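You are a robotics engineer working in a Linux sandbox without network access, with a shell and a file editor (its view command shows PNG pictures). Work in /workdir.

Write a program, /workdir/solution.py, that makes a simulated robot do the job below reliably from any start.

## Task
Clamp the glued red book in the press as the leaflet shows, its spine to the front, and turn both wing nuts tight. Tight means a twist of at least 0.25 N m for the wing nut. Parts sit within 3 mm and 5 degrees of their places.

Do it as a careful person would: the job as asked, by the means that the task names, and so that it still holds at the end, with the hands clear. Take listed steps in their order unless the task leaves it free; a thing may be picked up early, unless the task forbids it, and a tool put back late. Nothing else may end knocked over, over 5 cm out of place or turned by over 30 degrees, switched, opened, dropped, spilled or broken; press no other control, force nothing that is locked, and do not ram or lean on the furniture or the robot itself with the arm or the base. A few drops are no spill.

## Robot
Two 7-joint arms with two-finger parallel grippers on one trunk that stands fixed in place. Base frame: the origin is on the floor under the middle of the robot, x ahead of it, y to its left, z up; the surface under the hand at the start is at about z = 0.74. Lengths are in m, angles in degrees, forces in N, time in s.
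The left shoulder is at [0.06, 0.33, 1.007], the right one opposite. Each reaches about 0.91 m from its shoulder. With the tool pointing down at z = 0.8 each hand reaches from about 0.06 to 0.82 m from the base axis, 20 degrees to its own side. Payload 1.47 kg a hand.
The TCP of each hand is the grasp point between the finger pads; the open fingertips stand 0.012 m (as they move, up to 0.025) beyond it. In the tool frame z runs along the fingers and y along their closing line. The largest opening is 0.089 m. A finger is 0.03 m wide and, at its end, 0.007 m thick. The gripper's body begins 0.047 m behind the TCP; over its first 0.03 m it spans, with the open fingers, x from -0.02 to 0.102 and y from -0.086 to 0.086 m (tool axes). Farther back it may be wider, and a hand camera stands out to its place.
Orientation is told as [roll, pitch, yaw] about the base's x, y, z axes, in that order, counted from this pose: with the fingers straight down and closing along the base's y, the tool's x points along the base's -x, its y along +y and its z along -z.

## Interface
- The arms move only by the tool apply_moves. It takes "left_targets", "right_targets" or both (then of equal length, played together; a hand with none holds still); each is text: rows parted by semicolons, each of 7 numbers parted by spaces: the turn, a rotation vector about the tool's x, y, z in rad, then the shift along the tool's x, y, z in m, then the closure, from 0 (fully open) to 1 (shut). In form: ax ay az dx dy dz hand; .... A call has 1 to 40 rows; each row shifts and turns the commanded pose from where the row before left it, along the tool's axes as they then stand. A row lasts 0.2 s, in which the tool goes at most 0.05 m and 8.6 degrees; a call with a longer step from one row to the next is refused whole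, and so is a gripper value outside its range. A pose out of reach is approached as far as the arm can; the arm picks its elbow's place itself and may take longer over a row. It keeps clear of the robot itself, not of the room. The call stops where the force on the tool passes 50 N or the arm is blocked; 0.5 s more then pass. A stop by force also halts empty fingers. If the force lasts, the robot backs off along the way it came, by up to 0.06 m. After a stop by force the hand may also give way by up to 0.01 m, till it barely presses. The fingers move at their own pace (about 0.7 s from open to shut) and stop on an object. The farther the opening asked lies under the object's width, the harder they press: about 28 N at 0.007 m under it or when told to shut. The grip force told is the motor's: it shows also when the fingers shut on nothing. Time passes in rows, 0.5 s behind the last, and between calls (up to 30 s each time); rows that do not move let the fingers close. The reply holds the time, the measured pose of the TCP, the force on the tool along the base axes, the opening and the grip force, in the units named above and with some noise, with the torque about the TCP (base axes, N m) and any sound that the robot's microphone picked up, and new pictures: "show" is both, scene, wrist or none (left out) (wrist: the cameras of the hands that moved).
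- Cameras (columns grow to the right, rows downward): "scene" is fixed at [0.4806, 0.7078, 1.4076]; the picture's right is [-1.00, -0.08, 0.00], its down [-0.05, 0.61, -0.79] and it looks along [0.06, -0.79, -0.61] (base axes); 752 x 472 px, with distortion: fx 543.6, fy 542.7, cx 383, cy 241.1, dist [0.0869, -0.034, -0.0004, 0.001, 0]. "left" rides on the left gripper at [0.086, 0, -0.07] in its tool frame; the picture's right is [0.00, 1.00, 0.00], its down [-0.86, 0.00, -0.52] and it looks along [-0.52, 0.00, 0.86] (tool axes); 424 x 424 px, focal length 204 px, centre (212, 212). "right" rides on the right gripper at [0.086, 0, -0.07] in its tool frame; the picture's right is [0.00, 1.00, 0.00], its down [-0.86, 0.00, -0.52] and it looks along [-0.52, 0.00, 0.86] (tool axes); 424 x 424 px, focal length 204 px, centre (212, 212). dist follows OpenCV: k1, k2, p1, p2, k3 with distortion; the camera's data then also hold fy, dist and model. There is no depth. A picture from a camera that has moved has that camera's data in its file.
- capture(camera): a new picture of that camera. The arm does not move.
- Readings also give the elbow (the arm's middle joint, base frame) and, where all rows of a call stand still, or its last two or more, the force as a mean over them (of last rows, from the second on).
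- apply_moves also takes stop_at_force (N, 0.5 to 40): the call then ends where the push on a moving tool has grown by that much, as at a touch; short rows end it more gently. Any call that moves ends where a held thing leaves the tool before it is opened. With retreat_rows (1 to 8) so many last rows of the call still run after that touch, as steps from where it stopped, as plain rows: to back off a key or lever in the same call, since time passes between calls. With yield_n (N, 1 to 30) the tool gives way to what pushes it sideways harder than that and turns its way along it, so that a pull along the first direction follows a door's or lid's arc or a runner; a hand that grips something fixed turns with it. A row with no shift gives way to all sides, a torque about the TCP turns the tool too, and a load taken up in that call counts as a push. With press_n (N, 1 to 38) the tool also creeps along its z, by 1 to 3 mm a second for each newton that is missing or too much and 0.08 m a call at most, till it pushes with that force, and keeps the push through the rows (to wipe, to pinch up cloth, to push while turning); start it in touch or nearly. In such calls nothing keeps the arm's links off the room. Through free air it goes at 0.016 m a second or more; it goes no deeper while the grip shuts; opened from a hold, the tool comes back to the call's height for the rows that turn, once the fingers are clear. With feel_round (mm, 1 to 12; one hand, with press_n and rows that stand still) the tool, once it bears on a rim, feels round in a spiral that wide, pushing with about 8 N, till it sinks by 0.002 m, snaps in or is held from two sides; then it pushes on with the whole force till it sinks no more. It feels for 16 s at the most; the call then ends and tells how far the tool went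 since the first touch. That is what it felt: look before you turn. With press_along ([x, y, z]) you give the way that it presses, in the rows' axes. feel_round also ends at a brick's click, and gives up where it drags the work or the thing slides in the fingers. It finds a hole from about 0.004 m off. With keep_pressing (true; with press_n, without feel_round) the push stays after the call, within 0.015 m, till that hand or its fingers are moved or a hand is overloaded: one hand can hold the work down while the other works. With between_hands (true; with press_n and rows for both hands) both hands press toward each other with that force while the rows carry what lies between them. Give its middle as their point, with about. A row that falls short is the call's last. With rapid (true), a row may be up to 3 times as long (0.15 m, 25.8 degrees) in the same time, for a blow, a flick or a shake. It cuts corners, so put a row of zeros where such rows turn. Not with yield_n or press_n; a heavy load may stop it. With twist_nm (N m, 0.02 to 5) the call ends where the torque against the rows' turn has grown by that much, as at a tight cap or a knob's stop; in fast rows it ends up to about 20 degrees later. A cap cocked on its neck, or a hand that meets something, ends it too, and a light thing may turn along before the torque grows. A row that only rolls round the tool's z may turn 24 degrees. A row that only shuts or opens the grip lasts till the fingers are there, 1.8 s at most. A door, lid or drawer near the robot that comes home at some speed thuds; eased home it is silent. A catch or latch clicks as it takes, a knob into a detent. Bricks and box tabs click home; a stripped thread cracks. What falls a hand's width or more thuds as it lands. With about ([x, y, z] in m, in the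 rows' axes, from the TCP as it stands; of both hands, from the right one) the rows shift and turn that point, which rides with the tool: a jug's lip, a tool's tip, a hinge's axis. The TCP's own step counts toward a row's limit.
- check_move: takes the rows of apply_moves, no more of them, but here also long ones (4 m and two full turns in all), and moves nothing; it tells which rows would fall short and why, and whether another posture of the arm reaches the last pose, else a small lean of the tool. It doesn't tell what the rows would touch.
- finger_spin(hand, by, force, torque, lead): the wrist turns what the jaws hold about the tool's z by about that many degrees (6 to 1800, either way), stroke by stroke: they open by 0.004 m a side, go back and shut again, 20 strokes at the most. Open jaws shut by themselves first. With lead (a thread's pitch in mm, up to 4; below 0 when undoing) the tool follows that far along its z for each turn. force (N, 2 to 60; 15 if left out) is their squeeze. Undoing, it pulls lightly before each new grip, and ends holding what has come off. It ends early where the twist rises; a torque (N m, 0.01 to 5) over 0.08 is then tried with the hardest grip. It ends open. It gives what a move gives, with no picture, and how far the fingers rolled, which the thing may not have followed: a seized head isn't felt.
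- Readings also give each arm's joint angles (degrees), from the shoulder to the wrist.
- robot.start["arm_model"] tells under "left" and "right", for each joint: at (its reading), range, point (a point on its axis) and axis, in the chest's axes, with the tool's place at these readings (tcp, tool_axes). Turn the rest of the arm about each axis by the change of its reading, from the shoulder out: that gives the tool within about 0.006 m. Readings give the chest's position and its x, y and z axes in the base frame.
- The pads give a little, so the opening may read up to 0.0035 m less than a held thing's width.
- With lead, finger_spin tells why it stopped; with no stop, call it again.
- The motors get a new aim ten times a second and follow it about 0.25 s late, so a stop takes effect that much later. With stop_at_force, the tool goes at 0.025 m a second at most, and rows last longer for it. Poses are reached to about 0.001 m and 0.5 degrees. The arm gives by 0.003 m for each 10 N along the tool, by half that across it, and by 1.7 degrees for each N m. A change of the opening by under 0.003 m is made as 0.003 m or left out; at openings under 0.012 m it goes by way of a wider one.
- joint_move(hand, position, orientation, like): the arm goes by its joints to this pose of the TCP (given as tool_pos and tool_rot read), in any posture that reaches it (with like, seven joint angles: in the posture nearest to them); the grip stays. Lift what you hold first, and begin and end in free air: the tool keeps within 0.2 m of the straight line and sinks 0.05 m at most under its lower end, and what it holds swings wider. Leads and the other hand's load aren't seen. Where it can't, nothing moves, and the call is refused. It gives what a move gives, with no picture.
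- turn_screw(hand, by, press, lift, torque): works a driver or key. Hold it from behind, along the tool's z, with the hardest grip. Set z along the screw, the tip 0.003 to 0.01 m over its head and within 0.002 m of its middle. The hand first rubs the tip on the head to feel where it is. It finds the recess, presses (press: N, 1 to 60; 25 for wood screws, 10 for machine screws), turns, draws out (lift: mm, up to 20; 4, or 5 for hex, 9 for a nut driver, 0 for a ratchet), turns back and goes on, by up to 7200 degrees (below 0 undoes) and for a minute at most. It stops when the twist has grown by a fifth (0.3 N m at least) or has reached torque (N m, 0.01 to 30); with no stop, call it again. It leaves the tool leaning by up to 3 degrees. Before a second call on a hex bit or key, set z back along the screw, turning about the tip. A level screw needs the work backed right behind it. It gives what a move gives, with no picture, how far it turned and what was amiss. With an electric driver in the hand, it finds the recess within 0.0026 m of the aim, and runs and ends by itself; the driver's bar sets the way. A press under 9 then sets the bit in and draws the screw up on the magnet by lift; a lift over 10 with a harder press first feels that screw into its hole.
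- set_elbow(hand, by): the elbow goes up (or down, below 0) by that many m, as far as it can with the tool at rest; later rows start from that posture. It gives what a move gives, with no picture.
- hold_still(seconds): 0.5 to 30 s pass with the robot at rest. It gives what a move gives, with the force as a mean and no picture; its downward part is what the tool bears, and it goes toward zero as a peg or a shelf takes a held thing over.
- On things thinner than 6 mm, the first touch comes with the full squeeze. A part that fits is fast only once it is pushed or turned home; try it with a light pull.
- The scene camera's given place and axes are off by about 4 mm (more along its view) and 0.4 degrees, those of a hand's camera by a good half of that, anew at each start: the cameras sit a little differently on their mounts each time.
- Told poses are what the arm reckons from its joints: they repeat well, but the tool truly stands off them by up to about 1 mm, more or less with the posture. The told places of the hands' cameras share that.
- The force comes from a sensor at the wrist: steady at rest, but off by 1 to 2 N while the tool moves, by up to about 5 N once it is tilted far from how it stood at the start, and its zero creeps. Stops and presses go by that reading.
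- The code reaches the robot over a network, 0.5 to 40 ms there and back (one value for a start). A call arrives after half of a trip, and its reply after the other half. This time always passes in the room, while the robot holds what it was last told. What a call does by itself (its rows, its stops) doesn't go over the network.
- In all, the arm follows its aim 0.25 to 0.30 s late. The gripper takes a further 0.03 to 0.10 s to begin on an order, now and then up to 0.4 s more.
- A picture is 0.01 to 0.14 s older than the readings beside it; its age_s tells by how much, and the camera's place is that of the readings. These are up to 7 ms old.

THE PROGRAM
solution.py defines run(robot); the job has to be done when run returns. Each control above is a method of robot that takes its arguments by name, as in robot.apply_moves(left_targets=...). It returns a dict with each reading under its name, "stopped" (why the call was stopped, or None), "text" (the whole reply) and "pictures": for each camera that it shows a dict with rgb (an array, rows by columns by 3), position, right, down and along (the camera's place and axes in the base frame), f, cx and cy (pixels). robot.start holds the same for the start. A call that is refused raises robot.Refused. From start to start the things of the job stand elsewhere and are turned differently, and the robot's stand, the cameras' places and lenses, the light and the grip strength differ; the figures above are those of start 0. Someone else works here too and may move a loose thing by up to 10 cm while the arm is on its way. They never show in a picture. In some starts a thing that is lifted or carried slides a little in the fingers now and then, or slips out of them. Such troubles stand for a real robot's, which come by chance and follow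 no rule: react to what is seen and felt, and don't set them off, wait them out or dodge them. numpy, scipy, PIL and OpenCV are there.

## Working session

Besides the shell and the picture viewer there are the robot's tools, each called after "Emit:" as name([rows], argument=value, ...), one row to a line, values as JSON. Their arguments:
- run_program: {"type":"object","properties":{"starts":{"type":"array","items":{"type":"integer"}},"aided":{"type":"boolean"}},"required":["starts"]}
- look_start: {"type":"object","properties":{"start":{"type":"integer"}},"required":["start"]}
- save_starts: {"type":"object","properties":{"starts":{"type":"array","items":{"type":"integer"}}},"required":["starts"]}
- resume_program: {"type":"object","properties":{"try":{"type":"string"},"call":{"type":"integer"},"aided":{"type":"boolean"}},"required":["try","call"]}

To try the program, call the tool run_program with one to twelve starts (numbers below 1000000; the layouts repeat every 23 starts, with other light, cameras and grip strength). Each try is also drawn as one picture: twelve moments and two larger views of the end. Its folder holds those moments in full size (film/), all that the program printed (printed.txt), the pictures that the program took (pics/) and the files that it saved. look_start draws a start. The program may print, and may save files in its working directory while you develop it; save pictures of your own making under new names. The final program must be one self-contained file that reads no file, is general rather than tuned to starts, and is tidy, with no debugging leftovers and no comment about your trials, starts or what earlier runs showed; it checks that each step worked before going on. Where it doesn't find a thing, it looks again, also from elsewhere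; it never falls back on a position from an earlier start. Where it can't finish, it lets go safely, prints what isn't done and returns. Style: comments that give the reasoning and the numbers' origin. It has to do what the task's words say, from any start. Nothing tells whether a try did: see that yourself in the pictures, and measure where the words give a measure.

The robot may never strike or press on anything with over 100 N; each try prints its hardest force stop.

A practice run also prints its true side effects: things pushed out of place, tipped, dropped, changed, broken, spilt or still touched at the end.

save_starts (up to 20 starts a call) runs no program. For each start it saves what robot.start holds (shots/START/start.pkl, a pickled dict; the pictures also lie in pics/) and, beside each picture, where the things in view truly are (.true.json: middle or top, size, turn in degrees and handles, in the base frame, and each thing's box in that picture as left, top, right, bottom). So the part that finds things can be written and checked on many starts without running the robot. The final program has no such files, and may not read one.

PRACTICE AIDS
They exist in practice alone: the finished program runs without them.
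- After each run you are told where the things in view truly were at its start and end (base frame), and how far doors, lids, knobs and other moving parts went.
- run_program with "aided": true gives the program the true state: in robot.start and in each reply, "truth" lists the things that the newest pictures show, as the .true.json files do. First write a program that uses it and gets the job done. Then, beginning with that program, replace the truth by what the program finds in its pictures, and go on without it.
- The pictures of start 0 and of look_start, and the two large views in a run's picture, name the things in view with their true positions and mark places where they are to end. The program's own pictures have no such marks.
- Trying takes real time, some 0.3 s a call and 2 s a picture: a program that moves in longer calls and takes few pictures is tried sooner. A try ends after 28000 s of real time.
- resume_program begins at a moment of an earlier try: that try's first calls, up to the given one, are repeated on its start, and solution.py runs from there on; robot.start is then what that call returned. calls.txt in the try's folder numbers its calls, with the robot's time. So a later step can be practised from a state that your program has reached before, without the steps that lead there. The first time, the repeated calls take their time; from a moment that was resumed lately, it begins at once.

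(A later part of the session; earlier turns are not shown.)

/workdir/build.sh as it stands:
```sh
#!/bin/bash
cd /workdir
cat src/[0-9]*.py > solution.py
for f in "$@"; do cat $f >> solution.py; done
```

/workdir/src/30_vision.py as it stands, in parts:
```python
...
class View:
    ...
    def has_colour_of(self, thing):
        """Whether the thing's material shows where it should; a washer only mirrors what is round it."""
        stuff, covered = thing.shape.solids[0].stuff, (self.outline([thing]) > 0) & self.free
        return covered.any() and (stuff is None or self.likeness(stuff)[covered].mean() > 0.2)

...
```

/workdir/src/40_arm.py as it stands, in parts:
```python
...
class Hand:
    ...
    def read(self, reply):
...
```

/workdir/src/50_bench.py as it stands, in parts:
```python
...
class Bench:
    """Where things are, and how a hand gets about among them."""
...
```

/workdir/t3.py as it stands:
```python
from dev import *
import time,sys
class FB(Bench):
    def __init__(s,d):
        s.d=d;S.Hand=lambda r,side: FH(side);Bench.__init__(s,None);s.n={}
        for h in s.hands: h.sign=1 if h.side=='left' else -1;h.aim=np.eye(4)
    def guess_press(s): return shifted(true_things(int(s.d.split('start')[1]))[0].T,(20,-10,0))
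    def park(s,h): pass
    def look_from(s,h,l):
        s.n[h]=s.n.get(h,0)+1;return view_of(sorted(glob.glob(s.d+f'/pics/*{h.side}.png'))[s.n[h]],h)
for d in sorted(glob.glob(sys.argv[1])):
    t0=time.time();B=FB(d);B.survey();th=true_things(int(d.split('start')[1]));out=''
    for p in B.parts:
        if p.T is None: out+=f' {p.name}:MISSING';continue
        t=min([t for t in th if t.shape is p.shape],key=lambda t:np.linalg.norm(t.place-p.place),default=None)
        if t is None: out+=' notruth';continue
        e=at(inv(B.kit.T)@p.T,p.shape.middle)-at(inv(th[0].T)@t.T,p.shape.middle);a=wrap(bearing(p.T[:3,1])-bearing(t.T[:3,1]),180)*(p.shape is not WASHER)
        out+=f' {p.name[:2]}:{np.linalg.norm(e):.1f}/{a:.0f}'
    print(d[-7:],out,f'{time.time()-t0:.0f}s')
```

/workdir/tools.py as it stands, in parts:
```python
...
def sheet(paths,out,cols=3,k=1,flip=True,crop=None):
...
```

Emit:
run_program(starts=[1], aided=true)

```text
start 1: the program ran to its end; ended at 185 s after 126 calls; force stops 0; side effects: none; picture: runs/021_start1/film.png
truly, at the start (base frame, m): fence strip middle [0.458, 0.285, 0.765], turned -90.0 degrees; glued book middle [0.675, 0.285, 0.803], turned 0.0 degrees; pressing board middle [0.579, 0.339, 0.762], turned -107.0 degrees; cross bar middle [0.665, -0.265, 0.76], turned -90.0 degrees; washer middle [0.578, -0.205, 0.758], turned -90.0 degrees; washer middle [0.578, -0.305, 0.758], turned -90.0 degrees; wing nut middle [0.478, -0.205, 0.762], turned 116.0 degrees; wing nut middle [0.482, -0.362, 0.762], turned -107.0 degrees; press kit board middle [0.58, 0.015, 0.759], turned -90.0 degrees; book press bed middle [0.635, 0.015, 0.814], turned -90.0 degrees
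truly, at the end (base frame, m): fence strip middle [0.688, 0.015, 0.799], turned -90.0 degrees; glued book middle [0.61, 0.015, 0.807], turned 180.0 degrees; pressing board middle [0.579, 0.339, 0.762], turned -107.0 degrees; cross bar middle [0.665, -0.265, 0.76], turned -90.0 degrees; washer middle [0.578, -0.205, 0.758], turned -90.0 degrees; washer middle [0.578, -0.305, 0.758], turned -90.0 degrees; wing nut middle [0.482, -0.362, 0.762], turned -107.0 degrees; press kit board middle [0.58, 0.015, 0.759], turned -90.0 degrees; book press bed middle [0.635, 0.015, 0.814], turned -90.0 degrees; book press leaflet middle [0.907, -0.182, 0.873], turned -96.0 degrees
ve
    return self.play(self.straight(self.aim, T, step), **more)
           ~~~~~~~~~^^^^^^^^^^^^^^^^^^^^^^^^^^^^^^^^^^^^^^^^^^
  File "solution.py", line 539, in play
    raise Trouble(f'the {self.side} arm did not get where it should')
<run_path>.Trouble: the left arm did not get where it should
```

```bash
cd /workdir && ls runs/021_start1; cut -c1-330 runs/021_start1/log.txt
```

```text
calls.txt
film
film.png
log.txt
o060.jpg
o063.jpg
o072.jpg
o078.jpg
o084.jpg
o093.jpg
o097.jpg
o100.jpg
o108.jpg
o111.jpg
o117.jpg
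pics
printed.txt
solution.py
  1     2s survey/park/travel/play                    l [-242.3  223.3  359.7] w88.7 F[-0.1  0.   0. ] Tz0.00 q[  35  -26  -15  118   -7   88 -158]
  2     5s survey/park/travel/play                    l [-256.   429.8  250.2] w88.7 F[ 0.   0.1 -0.3] Tz0.00 q[   6  -28  -22  136  -11   71 -100]
  3     6s survey/look_from/travel/play               r [-201.7 -179.4  281.5] w88.7 F[0.2 0.  0.2] Tz-0.01 q[  83  -22  -50  120  -17   76 -141]
  4     9s survey/look_from/travel/play               r [ -90.3 -119.9  199.8] w88.7 F[-0.1  0.1  0.2] Tz-0.01 q[  79   11  -62  117   34   49 -122]
  7    11s survey/look_from/travel/play               r [ -90.3 -120.2  199.9] w88.7 F[-0.1  0.2  0.4] Tz-0.01 q[  80   11  -62  117   34   49 -122]
  8    16s survey/look_from/travel/play               r [-70.5  -0.1 200.2] w88.7 F[-0.2 -0.2  0. ] Tz0.02 q[107  40 -76 116  51  26 -16]
 11    18s survey/look_from/travel/play               r [-70.5  -0.4 200.1] w88.7 F[-0.2 -0.1 -0.4] Tz0.00 q[106  40 -76 116  51  26 -16]
 12    22s survey/look_from/travel/play               r [-70.5  59.6 209.6] w88.7 F[-0.4 -0.7  0. ] Tz0.03 q[ 75  63 -76  55  45  92  92]
 15    24s survey/look_from/travel/play               r [-70.5  59.8 209.8] w88.7 F[-0.4 -0.6  0.3] Tz0.03 q[ 76  63 -76  55  45  92  92]
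 16    27s survey/look_from/travel/play               r [-170.6 -290.   199.1] w88.7 F[ 0.5 -0.2  0.1] Tz0.01 q[ 137   40 -127  151   47   38  -24]
 19    29s survey/look_from/travel/play               r [-170.5 -289.8  199.3] w88.7 F[ 0.4 -0.2  0.3] Tz0.01 q[ 137   40 -127  151   47   38  -24]
 20    34s survey/look_from/travel/play               r [-130.2 -380.2  189.7] w88.7 F[-0.1  0.1  0.4] Tz0.00 q[ 129   -2 -143  121   25   66 -117]
 23    36s survey/look_from/travel/park/travel/play   r [-128.  -375.7  190.6] w88.7 F[ 0.4 -0.1  0.7] Tz0.03 q[ 129   -2 -143  121   25   66 -117]
 24    38s survey/look_from/travel/park/travel/play   r [-255.  -466.1  252. ] w88.7 F[-0.1 -0.3  0.1] Tz0.00 q[ 126   30 -152  136   14   72 -124]
 25    39s survey/look_from/travel/play               l [-253.5  434.3  250.8] w88.7 F[ 0.2  0.2 -0.2] Tz0.01 q[   6  -28  -22  136  -11   71 -100]
 26    42s survey/look_from/travel/play               l [-89.2 119.4 199.3] w88.7 F[ 0.2  0.1 -0.5] Tz-0.01 q[  29    3  -12  120   23   46 -118]
 29    44s survey/look_from/travel/play               l [-89.5 119.8 199.1] w88.7 F[ 0.2  0.2 -0.5] Tz-0.01 q[  29    3  -12  121   23   46 -118]
 30    49s survey/look_from/travel/play               l [-69.   -0.1 199. ] w88.7 F[-0.2  0.2 -0.5] Tz-0.02 q[ 50   9 -18 124 -28  16  37]
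 33    50s survey/look_from/travel/play               l [-69.1  -0.  199.1] w88.7 F[-0.1  0.  -0.6] Tz-0.01 q[ 50   9 -18 124 -28  16  37]
 34    55s survey/look_from/travel/play               l [-70.  -60.1 209.2] w88.7 F[ 0.   0.1 -0.2] Tz-0.01 q[ 58  37 -24  70  -1  77 108]
 37    57s survey/look_from/travel/play               l [-70.1 -60.2 209.2] w88.7 F[ 0.   0.2 -0.2] Tz-0.01 q[ 58  37 -24  70  -1  77 108]
 38    60s survey/look_from/travel/play               l [-169.1  289.4  199.2] w88.7 F[ 0.2  0.2 -0.5] Tz-0.01 q[ 44 -34 -41 152 -42  35  35]
 41    62s survey/look_from/travel/play               l [-169.   289.7  200.2] w88.7 F[-0.1  0.1 -0.2] Tz-0.01 q[ 44 -34 -41 152 -42  35  34]
 42    66s survey/look_from/travel/play               l [-128.9  379.8  190.5] w88.7 F[ 0.1  0.  -0.2] Tz-0.01 q[ 84 -58 -83 118 -34  73 -75]
    fit@28 survey/calibrate station share 0.84 moved [ 5.5  7.1  0.3 -0.   0.1 -0. ] onbed [ 0.5 -0.9  0.3 -0.1 -0.   0.1] 
 45    73s survey/find/look_from/travel/play          l [-129.   379.7  190.5] w88.7 F[ 0.1  0.2 -0.4] Tz0.00 q[ 84 -58 -83 118 -34  73 -75]
 46    78s survey/find/look_from/travel/play          l [-169.1  288.6  199.4] w88.7 F[ 0.2  0.5 -0.2] Tz-0.04 q[ 44 -33 -40 152 -42  35  35]
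 49    80s survey/find/look_from/travel/play          l [-169.2  288.9  199.5] w88.7 F[ 0.   0.4 -0.4] Tz-0.03 q[ 44 -34 -40 152 -42  35  35]
 50    85s survey/find/look_from/travel/play          l [-129.2  379.1  189.5] w88.7 F[ 0.3 -0.2 -0.7] Tz-0.01 q[ 84 -58 -83 118 -34  73 -75]
 53    88s survey/find/look_from/travel/play          l [-129.3  379.   189.5] w88.7 F[ 0.1 -0.3 -0.7] Tz0.00 q[ 84 -58 -83 118 -34  73 -75]
 54    90s survey/find/look_from/travel/play          l [-89.4 118.7 200.2] w88.7 F[ 0.   0.3 -0.4] Tz0.00 q[118 -49 -86 118 -45  56 -71]
 57   102s fit_fence/bring_long/take/travel/play      l [-89.4 118.6 200.2] w88.7 F[ 0.   0.1 -0.4] Tz0.00 q[118 -49 -86 118 -45  56 -71]
 58   104s fit_fence/bring_long/take/travel/play      l [-176.6  275.7  103.6] w31.9 F[ 0.  -0.1 -0.5] Tz0.00 q[ 84 -61 -90 138 -40  53 -67]
    fit@60 _long/take/stayed/follow fence share 0.85 moved [ 0.1  0.4 -0.   0.   0.   0.2] onbed [-176.8  270.3   -0.4   -0.1   -0.1    0.2] est-true [-0.6  1.1 -0.2] tilt 0 yaw -90.0
 61   108s fit_fence/bring_long/take/move/play        l [-176.3  275.7   43.3] w31.9 F[ 0.3 -0.3 -0.3] Tz-0.02 q[  89  -61 -101  139  -46   45  -67]
    fit@63 _long/take/stayed/follow fence share 0.87 moved [ 0.1  0.1 -0.  -0.   0.  -0.1] onbed [-176.7  270.4   -0.4   -0.1   -0.1    0.2] est-true [-0.4  1.2 -0.2] tilt 0 yaw -90.0
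 64   110s fit_fence/bring_long/take/settle/move/play l [-176.3  275.7   43.5] w31.9 F[ 0.3 -0.2 -0.3] Tz-0.02 q[  89  -61 -101  139  -46   45  -67]
 65   111s fit_fence/bring_long/take/settle/move/play l [-175.7  276.6   44.4] w31.9 F[ 0.1  0.1 -0.3] Tz-0.01 q[  89  -61 -101  139  -46   45  -67]
 66   112s fit_fence/bring_long/take/settle/move/play l [-176.7  276.7   44.5] w31.9 F[-0.1 -0.1 -0.2] Tz0.01 q[  89  -61 -101  139  -46   45  -67]
 67   112s fit_fence/bring_long/take/settle/move/play l [-176.   276.6   43.4] w31.9 F[ 0.2 -0.3 -0.4] Tz-0.02 q[  89  -61 -101  139  -46   45  -67]
 68   114s fit_fence/bring_long/take/grip/play        l [-176.   276.7   43.4] w8.1 F[ 0.3 -0.3 -0.4] Tz-0.01 q[  89  -61 -101  139  -46   45  -67]
 69   116s fit_fence/bring_long/present/travel/play   l [-176.9  277.2  189.4] w8.1 F[ 0.1 -0.1 -0.6] Tz-0.01 q[ 80 -60 -76 134 -32  63 -65]
 70   120s fit_fence/bring_long/present/travel/play   l [52.   4.8 95.4] w8.1 F[-0.4  0.1 -0.2] Tz0.04 q[ 160  -69 -113   75  -38   55  -54]
    fit@72 t/watch_load/watch_press bed share 0.89 moved [ 0.4 -0.2  0.1 -0.  -0.  -0.1] onbed [ 0.  0.  0. -0. -0.  0.] est-true [-0.7  0.2 -1.2] tilt 0 yaw -90.0
    fit@72 _long/present/watch_load fence share 0.88 moved [-0.3 -0.7  0.5 -1.2 -0.2 -0.1] onbed [50.7 -1.7 52.1 -1.3 -0.1 -0.1] est-true [-1.  -0.3 -0.5] tilt 0 yaw -90.0
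 73   122s _fence/bring_long/present/settle/move/play l [53.4  5.  95. ] w8.1 F[ 0.2  0.1 -0.5] Tz-0.01 q[ 161  -69 -114   74  -38   56  -54]
 74   122s _fence/bring_long/present/settle/move/play l [53.5  5.5 95.1] w8.1 F[-0.1 -0.1 -0.3] Tz0.01 q[ 161  -69 -114   74  -38   56  -54]
 75   123s _fence/bring_long/present/settle/move/play l [53.5  5.5 95.1] w8.1 F[-0.2 -0.3 -0.4] Tz0.01 q[ 161  -69 -114   74  -38   56  -54]
 76   124s _fence/bring_long/present/settle/move/play l [55.   5.9 95.1] w8.1 F[ 0.2 -0.3 -0.7] Tz-0.01 q[ 161  -69 -114   73  -38   56  -54]
    fit@78 t/watch_load/watch_press bed share 0.92 moved [-0.3 -0.   0.1 -0.  -0.   0. ] onbed [0. 0. 0. 0. 0. 0.] est-true [-0.9  0.2 -1.1] tilt 0 yaw -90.0
    fit@78 _long/present/watch_load fence share 0.86 moved [ 0.   0.4 -1.9  2.2  0.  -0. ] onbed [53.8  0.4 50.   2.  -0.1 -0.1] est-true [-1.2 -0.1 -1.5] tilt 1 yaw -90.0
 79   126s _fence/bring_long/present/settle/move/play l [52.4  6.2 96.5] w8.1 F[ 0.   0.1 -0.4] Tz0.00 q[ 159  -70 -113   75  -38   54  -55]
 80   127s _fence/bring_long/present/settle/move/play l [54.   6.8 96.5] w8.1 F[ 0.  -0.2 -0.4] Tz0.01 q[ 159  -70 -113   74  -38   55  -55]
 81   128s _fence/bring_long/present/settle/move/play l [53.9  6.8 96.5] w8.1 F[ 0.   0.  -0.4] Tz0.01 q[ 159  -70 -113   75  -38   55  -55]
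 82   128s _fence/bring_long/present/settle/move/play l [53.   7.1 97.4] w8.1 F[ 0.1  0.1 -0.4] Tz-0.01 q[ 159  -70 -112   75  -38   55  -55]
    fit@84 t/watch_load/watch_press bed share 0.85 moved [ 0.1  0.1  0.  -0.  -0.  -0. ] onbed [ 0.  0.  0. -0. -0. -0.] est-true [-0.9  0.3 -1.1] tilt 0 yaw -90.0
    fit@84 _long/present/watch_load fence share 0.88 moved [-0.2 -0.2  1.  -1.4 -0.1  0. ] onbed [51.9 -0.2 53.4 -1.6 -0.1 -0.1] est-true [-1.   0.4 -1.1] tilt 1 yaw -90.0
 85   130s _fence/bring_long/present/settle/move/play l [52.8  5.3 96. ] w8.1 F[ 0.2  0.  -0.5] Tz0.00 q[ 160  -69 -113   74  -38   55  -54]
 86   131s _fence/bring_long/present/settle/move/play l [53.8  6.  95. ] w8.1 F[ 0.  -0.3 -1.1] Tz0.00 q[ 160  -70 -113   74  -38   56  -54]
 87   132s _fence/bring_long/present/settle/move/play l [54.2  6.4 96.5] w8.1 F[ 0.2  0.  -0.7] Tz-0.01 q[ 160  -69 -113   74  -38   56  -54]
 88   132s _fence/bring_long/present/settle/move/play l [54.2  6.4 96.5] w8.1 F[ 0.3 -0.1 -0.7] Tz-0.02 q[ 160  -69 -113   74  -38   56  -54]
 89   135s fit_fence/lower/feel/move/play             l [54.7  6.2 77.6] w8.1 F[ 0.3 -0.1  0.4] Tz0.00 q[ 160  -71 -114   74  -39   54  -55] stopped in row 9 (left hand): the force on the tool changed by as much as was asked; the commanded pose now lies on the row's line, as far along as the tool got
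 90   136s fit_fence/let_go/grip/play                 l [54.7  6.2 77.4] w20.1 F[ 0.  -0.3 -0.5] Tz0.00 q[ 160  -71 -114   74  -39   54  -55]
 91   137s fit_fence/let_go/move/play                 l [ 54.3   7.  121.9] w20.1 F[ 0.4  0.3 -0.2] Tz-0.01 q[ 160  -68 -112   73  -38   58  -54]
    fit@93 ence/confirm/watch_press bed share 0.95 moved [ 0.3  0.   0.  -0.  -0.  -0. ] onbed [ 0.  0. -0. -0. -0. -0.] est-true [-0.5  0.3 -1.1] tilt 0 yaw -90.0
    fit@93 fit_fence/confirm fence share 0.79 moved [ 0.9 -0.2  0.4 -0.1  0.   0.5] onbed [53.5 -0.2 34.4 -0.1  0.   0.5] est-true [-0.1 -0.  -0. ] tilt 0 yaw -90.0
 94   139s lay_book/take/travel/play                  l [ 54.3   6.4 122. ] w20.1 F[ 0.2  0.1 -0.2] Tz0.00 q[ 160  -68 -112   73  -38   58  -54]
 95   146s lay_book/take/travel/play                  l [ 40.  269.  174.2] w48.0 F[-0.2 -0.5 -0.2] Tz0.01 q[ 155  -37 -138   82  -25   71  109]
    fit@97 _book/take/stayed/follow book share 0.94 moved [ 0.4  0.6  0.   0.  -0.   0.1] onbed [  38.9  269.7   -0.1    0.2   -0.  -179.8] est-true [-0.7 -0.1 -1.7] tilt 90 yaw 0.0
 98   150s lay_book/take/move/play                    l [ 40.3 268.5 114.1] w48.0 F[ 0.   0.  -0.2] Tz0.01 q[ 154  -41 -139   86  -29   64  111]
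    fit@100 _book/take/stayed/follow book share 0.88 moved [ 0.1 -0.2  0.1  0.  -0.1 -0. ] onbed [  38.9  270.    -0.     0.1   -0.1 -179.8] est-true [-0.7  0.2 -1.6] tilt 90 yaw 0.0
101   152s lay_book/take/settle/move/play             l [ 40.3 268.6 114.1] w48.0 F[-0.1  0.2 -0.3] Tz0.01 q[ 154  -41 -139   86  -29   64  111]
102   153s lay_book/take/settle/move/play             l [ 40.8 269.  113.2] w48.0 F[ 0.   0.  -0.3] Tz0.02 q[ 154  -41 -139   86  -29   64  111]
103   154s lay_book/take/grip/play                    l [ 40.9 269.  113.3] w23.9 F[ 0.1  0.  -0.2] Tz0.03 q[ 154  -41 -139   86  -29   64  111]
104   156s lay_book/present/travel/play               l [ 41.1 267.7 291.7] w23.9 F[ 0.4  0.3 -3.2] Tz0.00 q[ 159  -36 -137   63  -24   89  106]
105   165s lay_book/present/travel/play               l [-74.8  -1.  232.1] w23.9 F[-0.3  0.3 -2.9] Tz-0.03 q[116  77 -98 132 -53 -21  34]
106   167s lay_book/present/travel/play               l [-75.4  -1.   97.6] w23.9 F[-0.3  0.  -3.5] Tz0.02 q[115  99 -86 132 -38 -24  45]
    fit@108 t/watch_load/watch_press bed share 0.82 moved [-0.5  0.3  0.  -0.   0.   0.1] onbed [ 0.  0.  0.  0.  0. -0.] est-true [-1.   0.7 -1.1] tilt 0 yaw -90.0
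    fit@108 _book/present/watch_load book share 0.95 moved [-0.7 -0.5  0.8 -0.   0.3  0. ] onbed [ 32.4  -0.8  67.6   0.3 -74.7  -0.5] est-true [ 0.6  0.9 -0.8] tilt 90 yaw 179.0
109   169s lay_book/present/settle/move/play          l [-74.6  -0.   97.3] w23.9 F[-0.4  0.2 -3.1] Tz-0.03 q[115  99 -86 132 -37 -24  45]
    fit@111 t/watch_load/watch_press bed share 0.81 moved [ 0.  0. -0.  0.  0.  0.] onbed [ 0.  0.  0.  0. -0. -0.] est-true [-1.   0.7 -1.1] tilt 0 yaw -90.0
    fit@111 _book/present/watch_load book share 0.93 moved [-0.1 -0.1  0.  -0.   0.1 -0. ] onbed [ 32.8  -0.6  67.4   0.1 -74.9  -0.4] est-true [ 1.   0.2 -1.1] tilt 90 yaw 179.0
112   171s lay_book/present/settle/move/play          l [-74.9  -0.4  97.3] w23.9 F[-0.2  0.2 -3.5] Tz-0.03 q[115  99 -86 132 -37 -24  45]
113   172s lay_book/present/settle/move/play          l [-74.6   0.3  97.7] w23.9 F[-0.2  0.  -3.3] Tz0.01 q[115  99 -86 132 -37 -24  45]
114   173s lay_book/present/settle/move/play          l [-74.4   0.3  97. ] w23.9 F[-0.2  0.2 -3.2] Tz-0.02 q[115  99 -86 132 -37 -25  45]
115   173s lay_book/present/settle/move/play          l [-74.4   0.4  97. ] w23.9 F[-0.2  0.2 -3.4] Tz-0.02 q[115  99 -86 132 -37 -25  45]
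    fit@117 t/watch_load/watch_press bed share 0.84 moved [-0.2 -0.  -0.   0.   0.   0.1] onbed [ 0.  0. -0. -0. -0.  0.] est-true [-1.2  0.7 -1.1] tilt 0 yaw -90.0
    fit@117 _book/present/watch_load book share 0.93 moved [-0.1  0.4  0.1  0.  -0.  -0. ] onbed [ 33.4   0.4  67.1   0.1 -74.9  -0.4] est-true [ 0.4  0.2 -0.4] tilt 90 yaw 179.0
118   175s lay_book/present/settle/move/play          l [-75.   -0.8  97.3] w23.9 F[ 0.   0.  -3.5] Tz0.00 q[115  99 -86 132 -37 -24  45]
119   176s lay_book/present/settle/move/play          l [-75.   -0.6  97.3] w23.9 F[ 0.   0.3 -3.4] Tz-0.03 q[115  99 -86 132 -37 -24  45]
120   177s lay_book/present/settle/move/play          l [-74.2   0.4  96.6] w23.9 F[-0.2  0.  -3.2] Tz0.01 q[115  99 -86 132 -37 -25  45]
121   178s lay_book/present/settle/move/play          l [-74.5  -0.4  98.1] w23.9 F[-0.1  0.  -3.1] Tz0.00 q[115  99 -86 132 -37 -24  45]
122   180s lay_book/lower/feel/move/play              l [-75.3  -0.4  85.8] w23.9 F[-0.5 -0.1 -1.1] Tz0.07 q[116 101 -84 131 -35 -24  46] stopped in row 6 (left hand): the force on the tool changed by as much as was asked; the commanded pose now lies on the row's line, as far along as the tool got
123   181s lay_book/grip/play                         l [-75.1  -0.4  85.6] w33.5 F[ 0.   0.1 -1.8] Tz0.01 q[116 101 -84 131 -36 -24  45]
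124   182s lay_book/move/play                         l [-77.1  -0.2  70.5] w49.6 F[ 0.   0.2 -0.2] Tz-0.02 q[116 101 -83 131 -35 -23  46]
125   184s lay_book/move/play                         l [-104.6    0.2   70.9] w49.6 F[ 0.   0.2 -0.3] Tz-0.02 q[121  95 -78 136 -23 -19  32]
126   185s lay_book/move/play                         l [-108.8   -0.5   68.6] w0.0 F[-0.3  0.3 -0.3] Tz-0.03 q[122  95 -77 137 -22 -19  32] left hand out of reach, approached as far as the arm can: row 1 (row 1: the arm would meet the robot's body; short by 0.005 m and 0.0 degrees)
!!! TROUBLE lay_book/move/play the left arm did not get where it should
Traceback (most recent call last):
  File "solution.py", line 1055, in run
    try: _run(_Robot(robot))
         ~~~~^^^^^^^^^^^^^^^
  File "solution.py", line 993, in run
    step()
    ~~~~^^
  File "solution.py", line 949, in lay_book
    hand.move(fingertip(0, -90, BED_TOP + 12), opening=0)
    ~~~~~~~~~^^^^^^^^^^^^^^^^^^^^^^^^^^^^^^^^^^^^^^^^^^^^
  File "solution.py", line 546, in move
    return self.play(self.straight(self.aim, T, step), **more)
           ~~~~~~~~~^^^^^^^^^^^^^^^^^^^^^^^^^^^^^^^^^^^^^^^^^^
  File "solution.py", line 539, in play
    raise Trouble(f'the {self.side} arm did not get where it should')
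<run_path>.Trouble: the left arm did not get where it should

cpu 20.638730017
```

```bash
cd /workdir && python3 -c "
import tools,glob
tools.sheet(sorted(glob.glob('runs/021_start1/pics/*left.png'))[1:6]+sorted(glob.glob('runs/021_start1/pics/*right.png'))[1:6],'v/s.png',cols=5,k=.9)"; ./build.sh; cat > t4.py <<'E'
from dev import *
import sys
of=S.fit
def fit2(views,free,others,reaches=(6,4,2.5,2),hands=()):
    r=of(views,free,others,reaches,hands)
    t=list(free)[0]
    if r[0]>.3: print('   ',t.name,t.place,t.T[2,:3],r,[v.has_colour_of(t) for v in views])
    return r
S.fit=fit2
Bench.find=lambda s,p: print('FIND',p.name)
sys.argv=['t3',sys.argv[1]];exec(open('t3.py').read().replace("s.n={}","s.n={}").replace("h.aim=np.eye(4)","h.aim=np.eye(4)"))
E
python3 t4.py runs/021_start1 2>&1 | cut -c1-200 | head -40
```

```text
    station [633.78  15.53 748.53] [-0.  0.  1.] [np.float64(0.8821072920012849)] [np.True_, np.True_, np.True_, np.True_, np.True_]
    station [634.25  14.66 748.83] [-0. -0.  1.] [np.float64(0.8451691557451997)] [np.True_, np.True_, np.True_, np.True_, np.True_]
    book [664.15 294.23 748.75] [0. 0. 1.] [np.float64(0.30842911877394635)] [np.True_, np.True_, np.False_, np.True_, np.True_]
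    book [678.97 285.38 740.13] [-0. -0.  1.] [np.float64(0.4598337950138504)] [np.True_, np.True_, np.False_, np.True_, np.True_]
    book [645.86 281.83 739.88] [-0.  0.  1.] [np.float64(0.39903846153846156)] [np.True_, np.True_, np.False_, np.True_, np.True_]
    book [667.3  285.78 748.75] [-0.  0.  1.] [np.float64(0.540952380952381)] [np.True_, np.True_, np.False_, np.True_, np.True_]
    book [679.02 285.38 740.13] [-0. -0.  1.] [np.float64(0.45555555555555555)] [np.True_, np.True_, np.False_, np.True_, np.True_]
    book [645.87 281.76 739.88] [-0.  0.  1.] [np.float64(0.39903846153846156)] [np.True_, np.True_, np.False_, np.True_, np.True_]
    book [656.71 299.45 739.97] [-0.  0.  1.] [np.float64(0.315)] [np.True_, np.True_, np.False_, np.True_, np.True_]
    book [662.69 284.49 748.85] [-0.  0.  1.] [np.float64(0.3719165085388994)] [np.True_, np.True_, np.False_, np.True_, np.True_]
    book [674.68 285.53 748.67] [0. 0. 1.] [np.float64(0.8168421052631579)] [np.True_, np.True_, np.False_, np.True_, np.True_]
    book [679.11 285.4  740.12] [-0. -0.  1.] [np.float64(0.46111111111111114)] [np.True_, np.True_, np.False_, np.True_, np.True_]
    book [644.38 283.63 739.96] [-0.  0.  1.] [np.float64(0.37530864197530867)] [np.True_, np.True_, np.False_, np.True_, np.True_]
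    book [661.36 283.97 739.92] [-0.  0.  1.] [np.float64(0.35555555555555557)] [np.True_, np.True_, np.False_, np.True_, np.True_]
    pressing board [578.14 339.81 748.76] [0. 0. 1.] [np.float64(0.939443535188216)] [np.True_, np.True_, np.False_, np.True_, np.True_]
    pressing board [574.74 328.84 748.79] [ 0. -0.  1.] [np.float64(0.6757624398073836)] [np.True_, np.True_, np.False_, np.True_, np.True_]
    pressing board [568.99 310.17 748.81] [ 0. -0.  1.] [np.float64(0.5480314960629922)] [np.True_, np.True_, np.False_, np.True_, np.True_]
    pressing board [581.09 341.73 740.11] [-0. -0.  1.] [np.float64(0.6701754385964912)] [np.True_, np.True_, np.False_, np.True_, np.True_]
    pressing board [576.18 325.9  740.01] [-0. -0.  1.] [np.float64(0.535234899328859)] [np.True_, np.True_, np.False_, np.True_, np.True_]
    pressing board [583.77 350.23 740.02] [-0.  0.  1.] [np.float64(0.5890652557319224)] [np.True_, np.True_, np.False_, np.True_, np.True_]
    cross bar [ 663.62 -264.56  748.33] [ 0. -0.  1.] [np.float64(0.986046511627907)] [np.True_, np.True_, np.True_, np.True_, np.True_]
    cross bar [ 663.57 -288.98  748.41] [ 0. -0.  1.] [np.float64(0.7652811735941321)] [np.True_, np.True_, np.False_, np.True_, np.True_]
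    cross bar [ 663.57 -240.27  748.43] [0. 0. 1.] [np.float64(0.8088064889918888)] [np.True_, np.True_, np.False_, np.True_, np.True_]
    cross bar [ 668.25 -267.31  739.72] [0. 0. 1.] [np.float64(0.8078175895765473)] [np.True_, np.True_, np.False_, np.True_, np.True_]
    cross bar [ 668.31 -243.41  739.61] [ 0. -0.  1.] [np.float64(0.6635658914728683)] [np.True_, np.True_, np.False_, np.True_, np.True_]
    cross bar [ 668.23 -288.58  739.67] [0. 0. 1.] [np.float64(0.6155143338954469)] [np.True_, np.True_, np.False_, np.True_, np.True_]
    fence [457.32 285.67 748.83] [-0. -0.  1.] [np.float64(0.9530201342281879)] [np.True_, np.False_, np.True_, np.True_, np.True_]
    fence [457.37 293.7  748.83] [0. 0. 1.] [np.float64(0.6783216783216783)] [np.True_, np.False_, np.True_, np.True_, np.True_]
    fence [457.35 274.09 748.84] [0. 0. 1.] [np.float64(0.5705521472392638)] [np.True_, np.False_, np.True_, np.True_, np.True_]
    fence [431.08 281.84 752.82] [-1. -0. -0.] [np.float64(0.6894409937888198)] [np.True_, np.False_, np.True_, np.True_, np.True_]
    fence [463.07 286.02 752.82] [-1. -0. -0.] [np.float64(0.6835443037974683)] [np.True_, np.False_, np.True_, np.True_, np.True_]
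    fence [431.05 269.66 752.82] [-1.  0. -0.] [np.float64(0.5975609756097561)] [np.True_, np.False_, np.True_, np.True_, np.True_]
    fence [455.94 286.54 739.97] [ 0. -0.  1.] [np.float64(0.8344827586206897)] [np.True_, np.False_, np.True_, np.True_, np.True_]
    fence [455.92 286.88 739.98] [ 0. -0.  1.] [np.float64(0.8413793103448276)] [np.True_, np.False_, np.True_, np.True_, np.True_]
    fence [455.74 262.58 739.96] [0. 0. 1.] [np.float64(0.5)] [np.True_, np.False_, np.True_, np.True_, np.True_]
    fence [428.95 285.72 743.94] [-1.  0. -0.] [np.float64(0.9574468085106383)] [np.True_, np.False_, np.True_, np.True_, np.True_]
    fence [466.95 288.34 743.94] [-1. -0. -0.] [np.float64(0.6666666666666666)] [np.True_, np.False_, np.True_, np.True_, np.True_]
    fence [428.89 264.72 743.95] [-1. -0. -0.] [np.float64(0.9591836734693877)] [np.True_, np.False_, np.False_, np.True_, np.True_]
    wing nut [ 480.43 -361.41  748.49] [-0.  0.  1.] [np.float64(0.9356435643564357)] [np.False_, np.False_, np.False_, np.True_, np.True_]
    wing nut [ 476.6  -204.38  748.6 ] [-0.  0.  1.] [np.float64(0.8818443804034583)] [np.True_, np.False_, np.True_, np.True_, np.True_]
```

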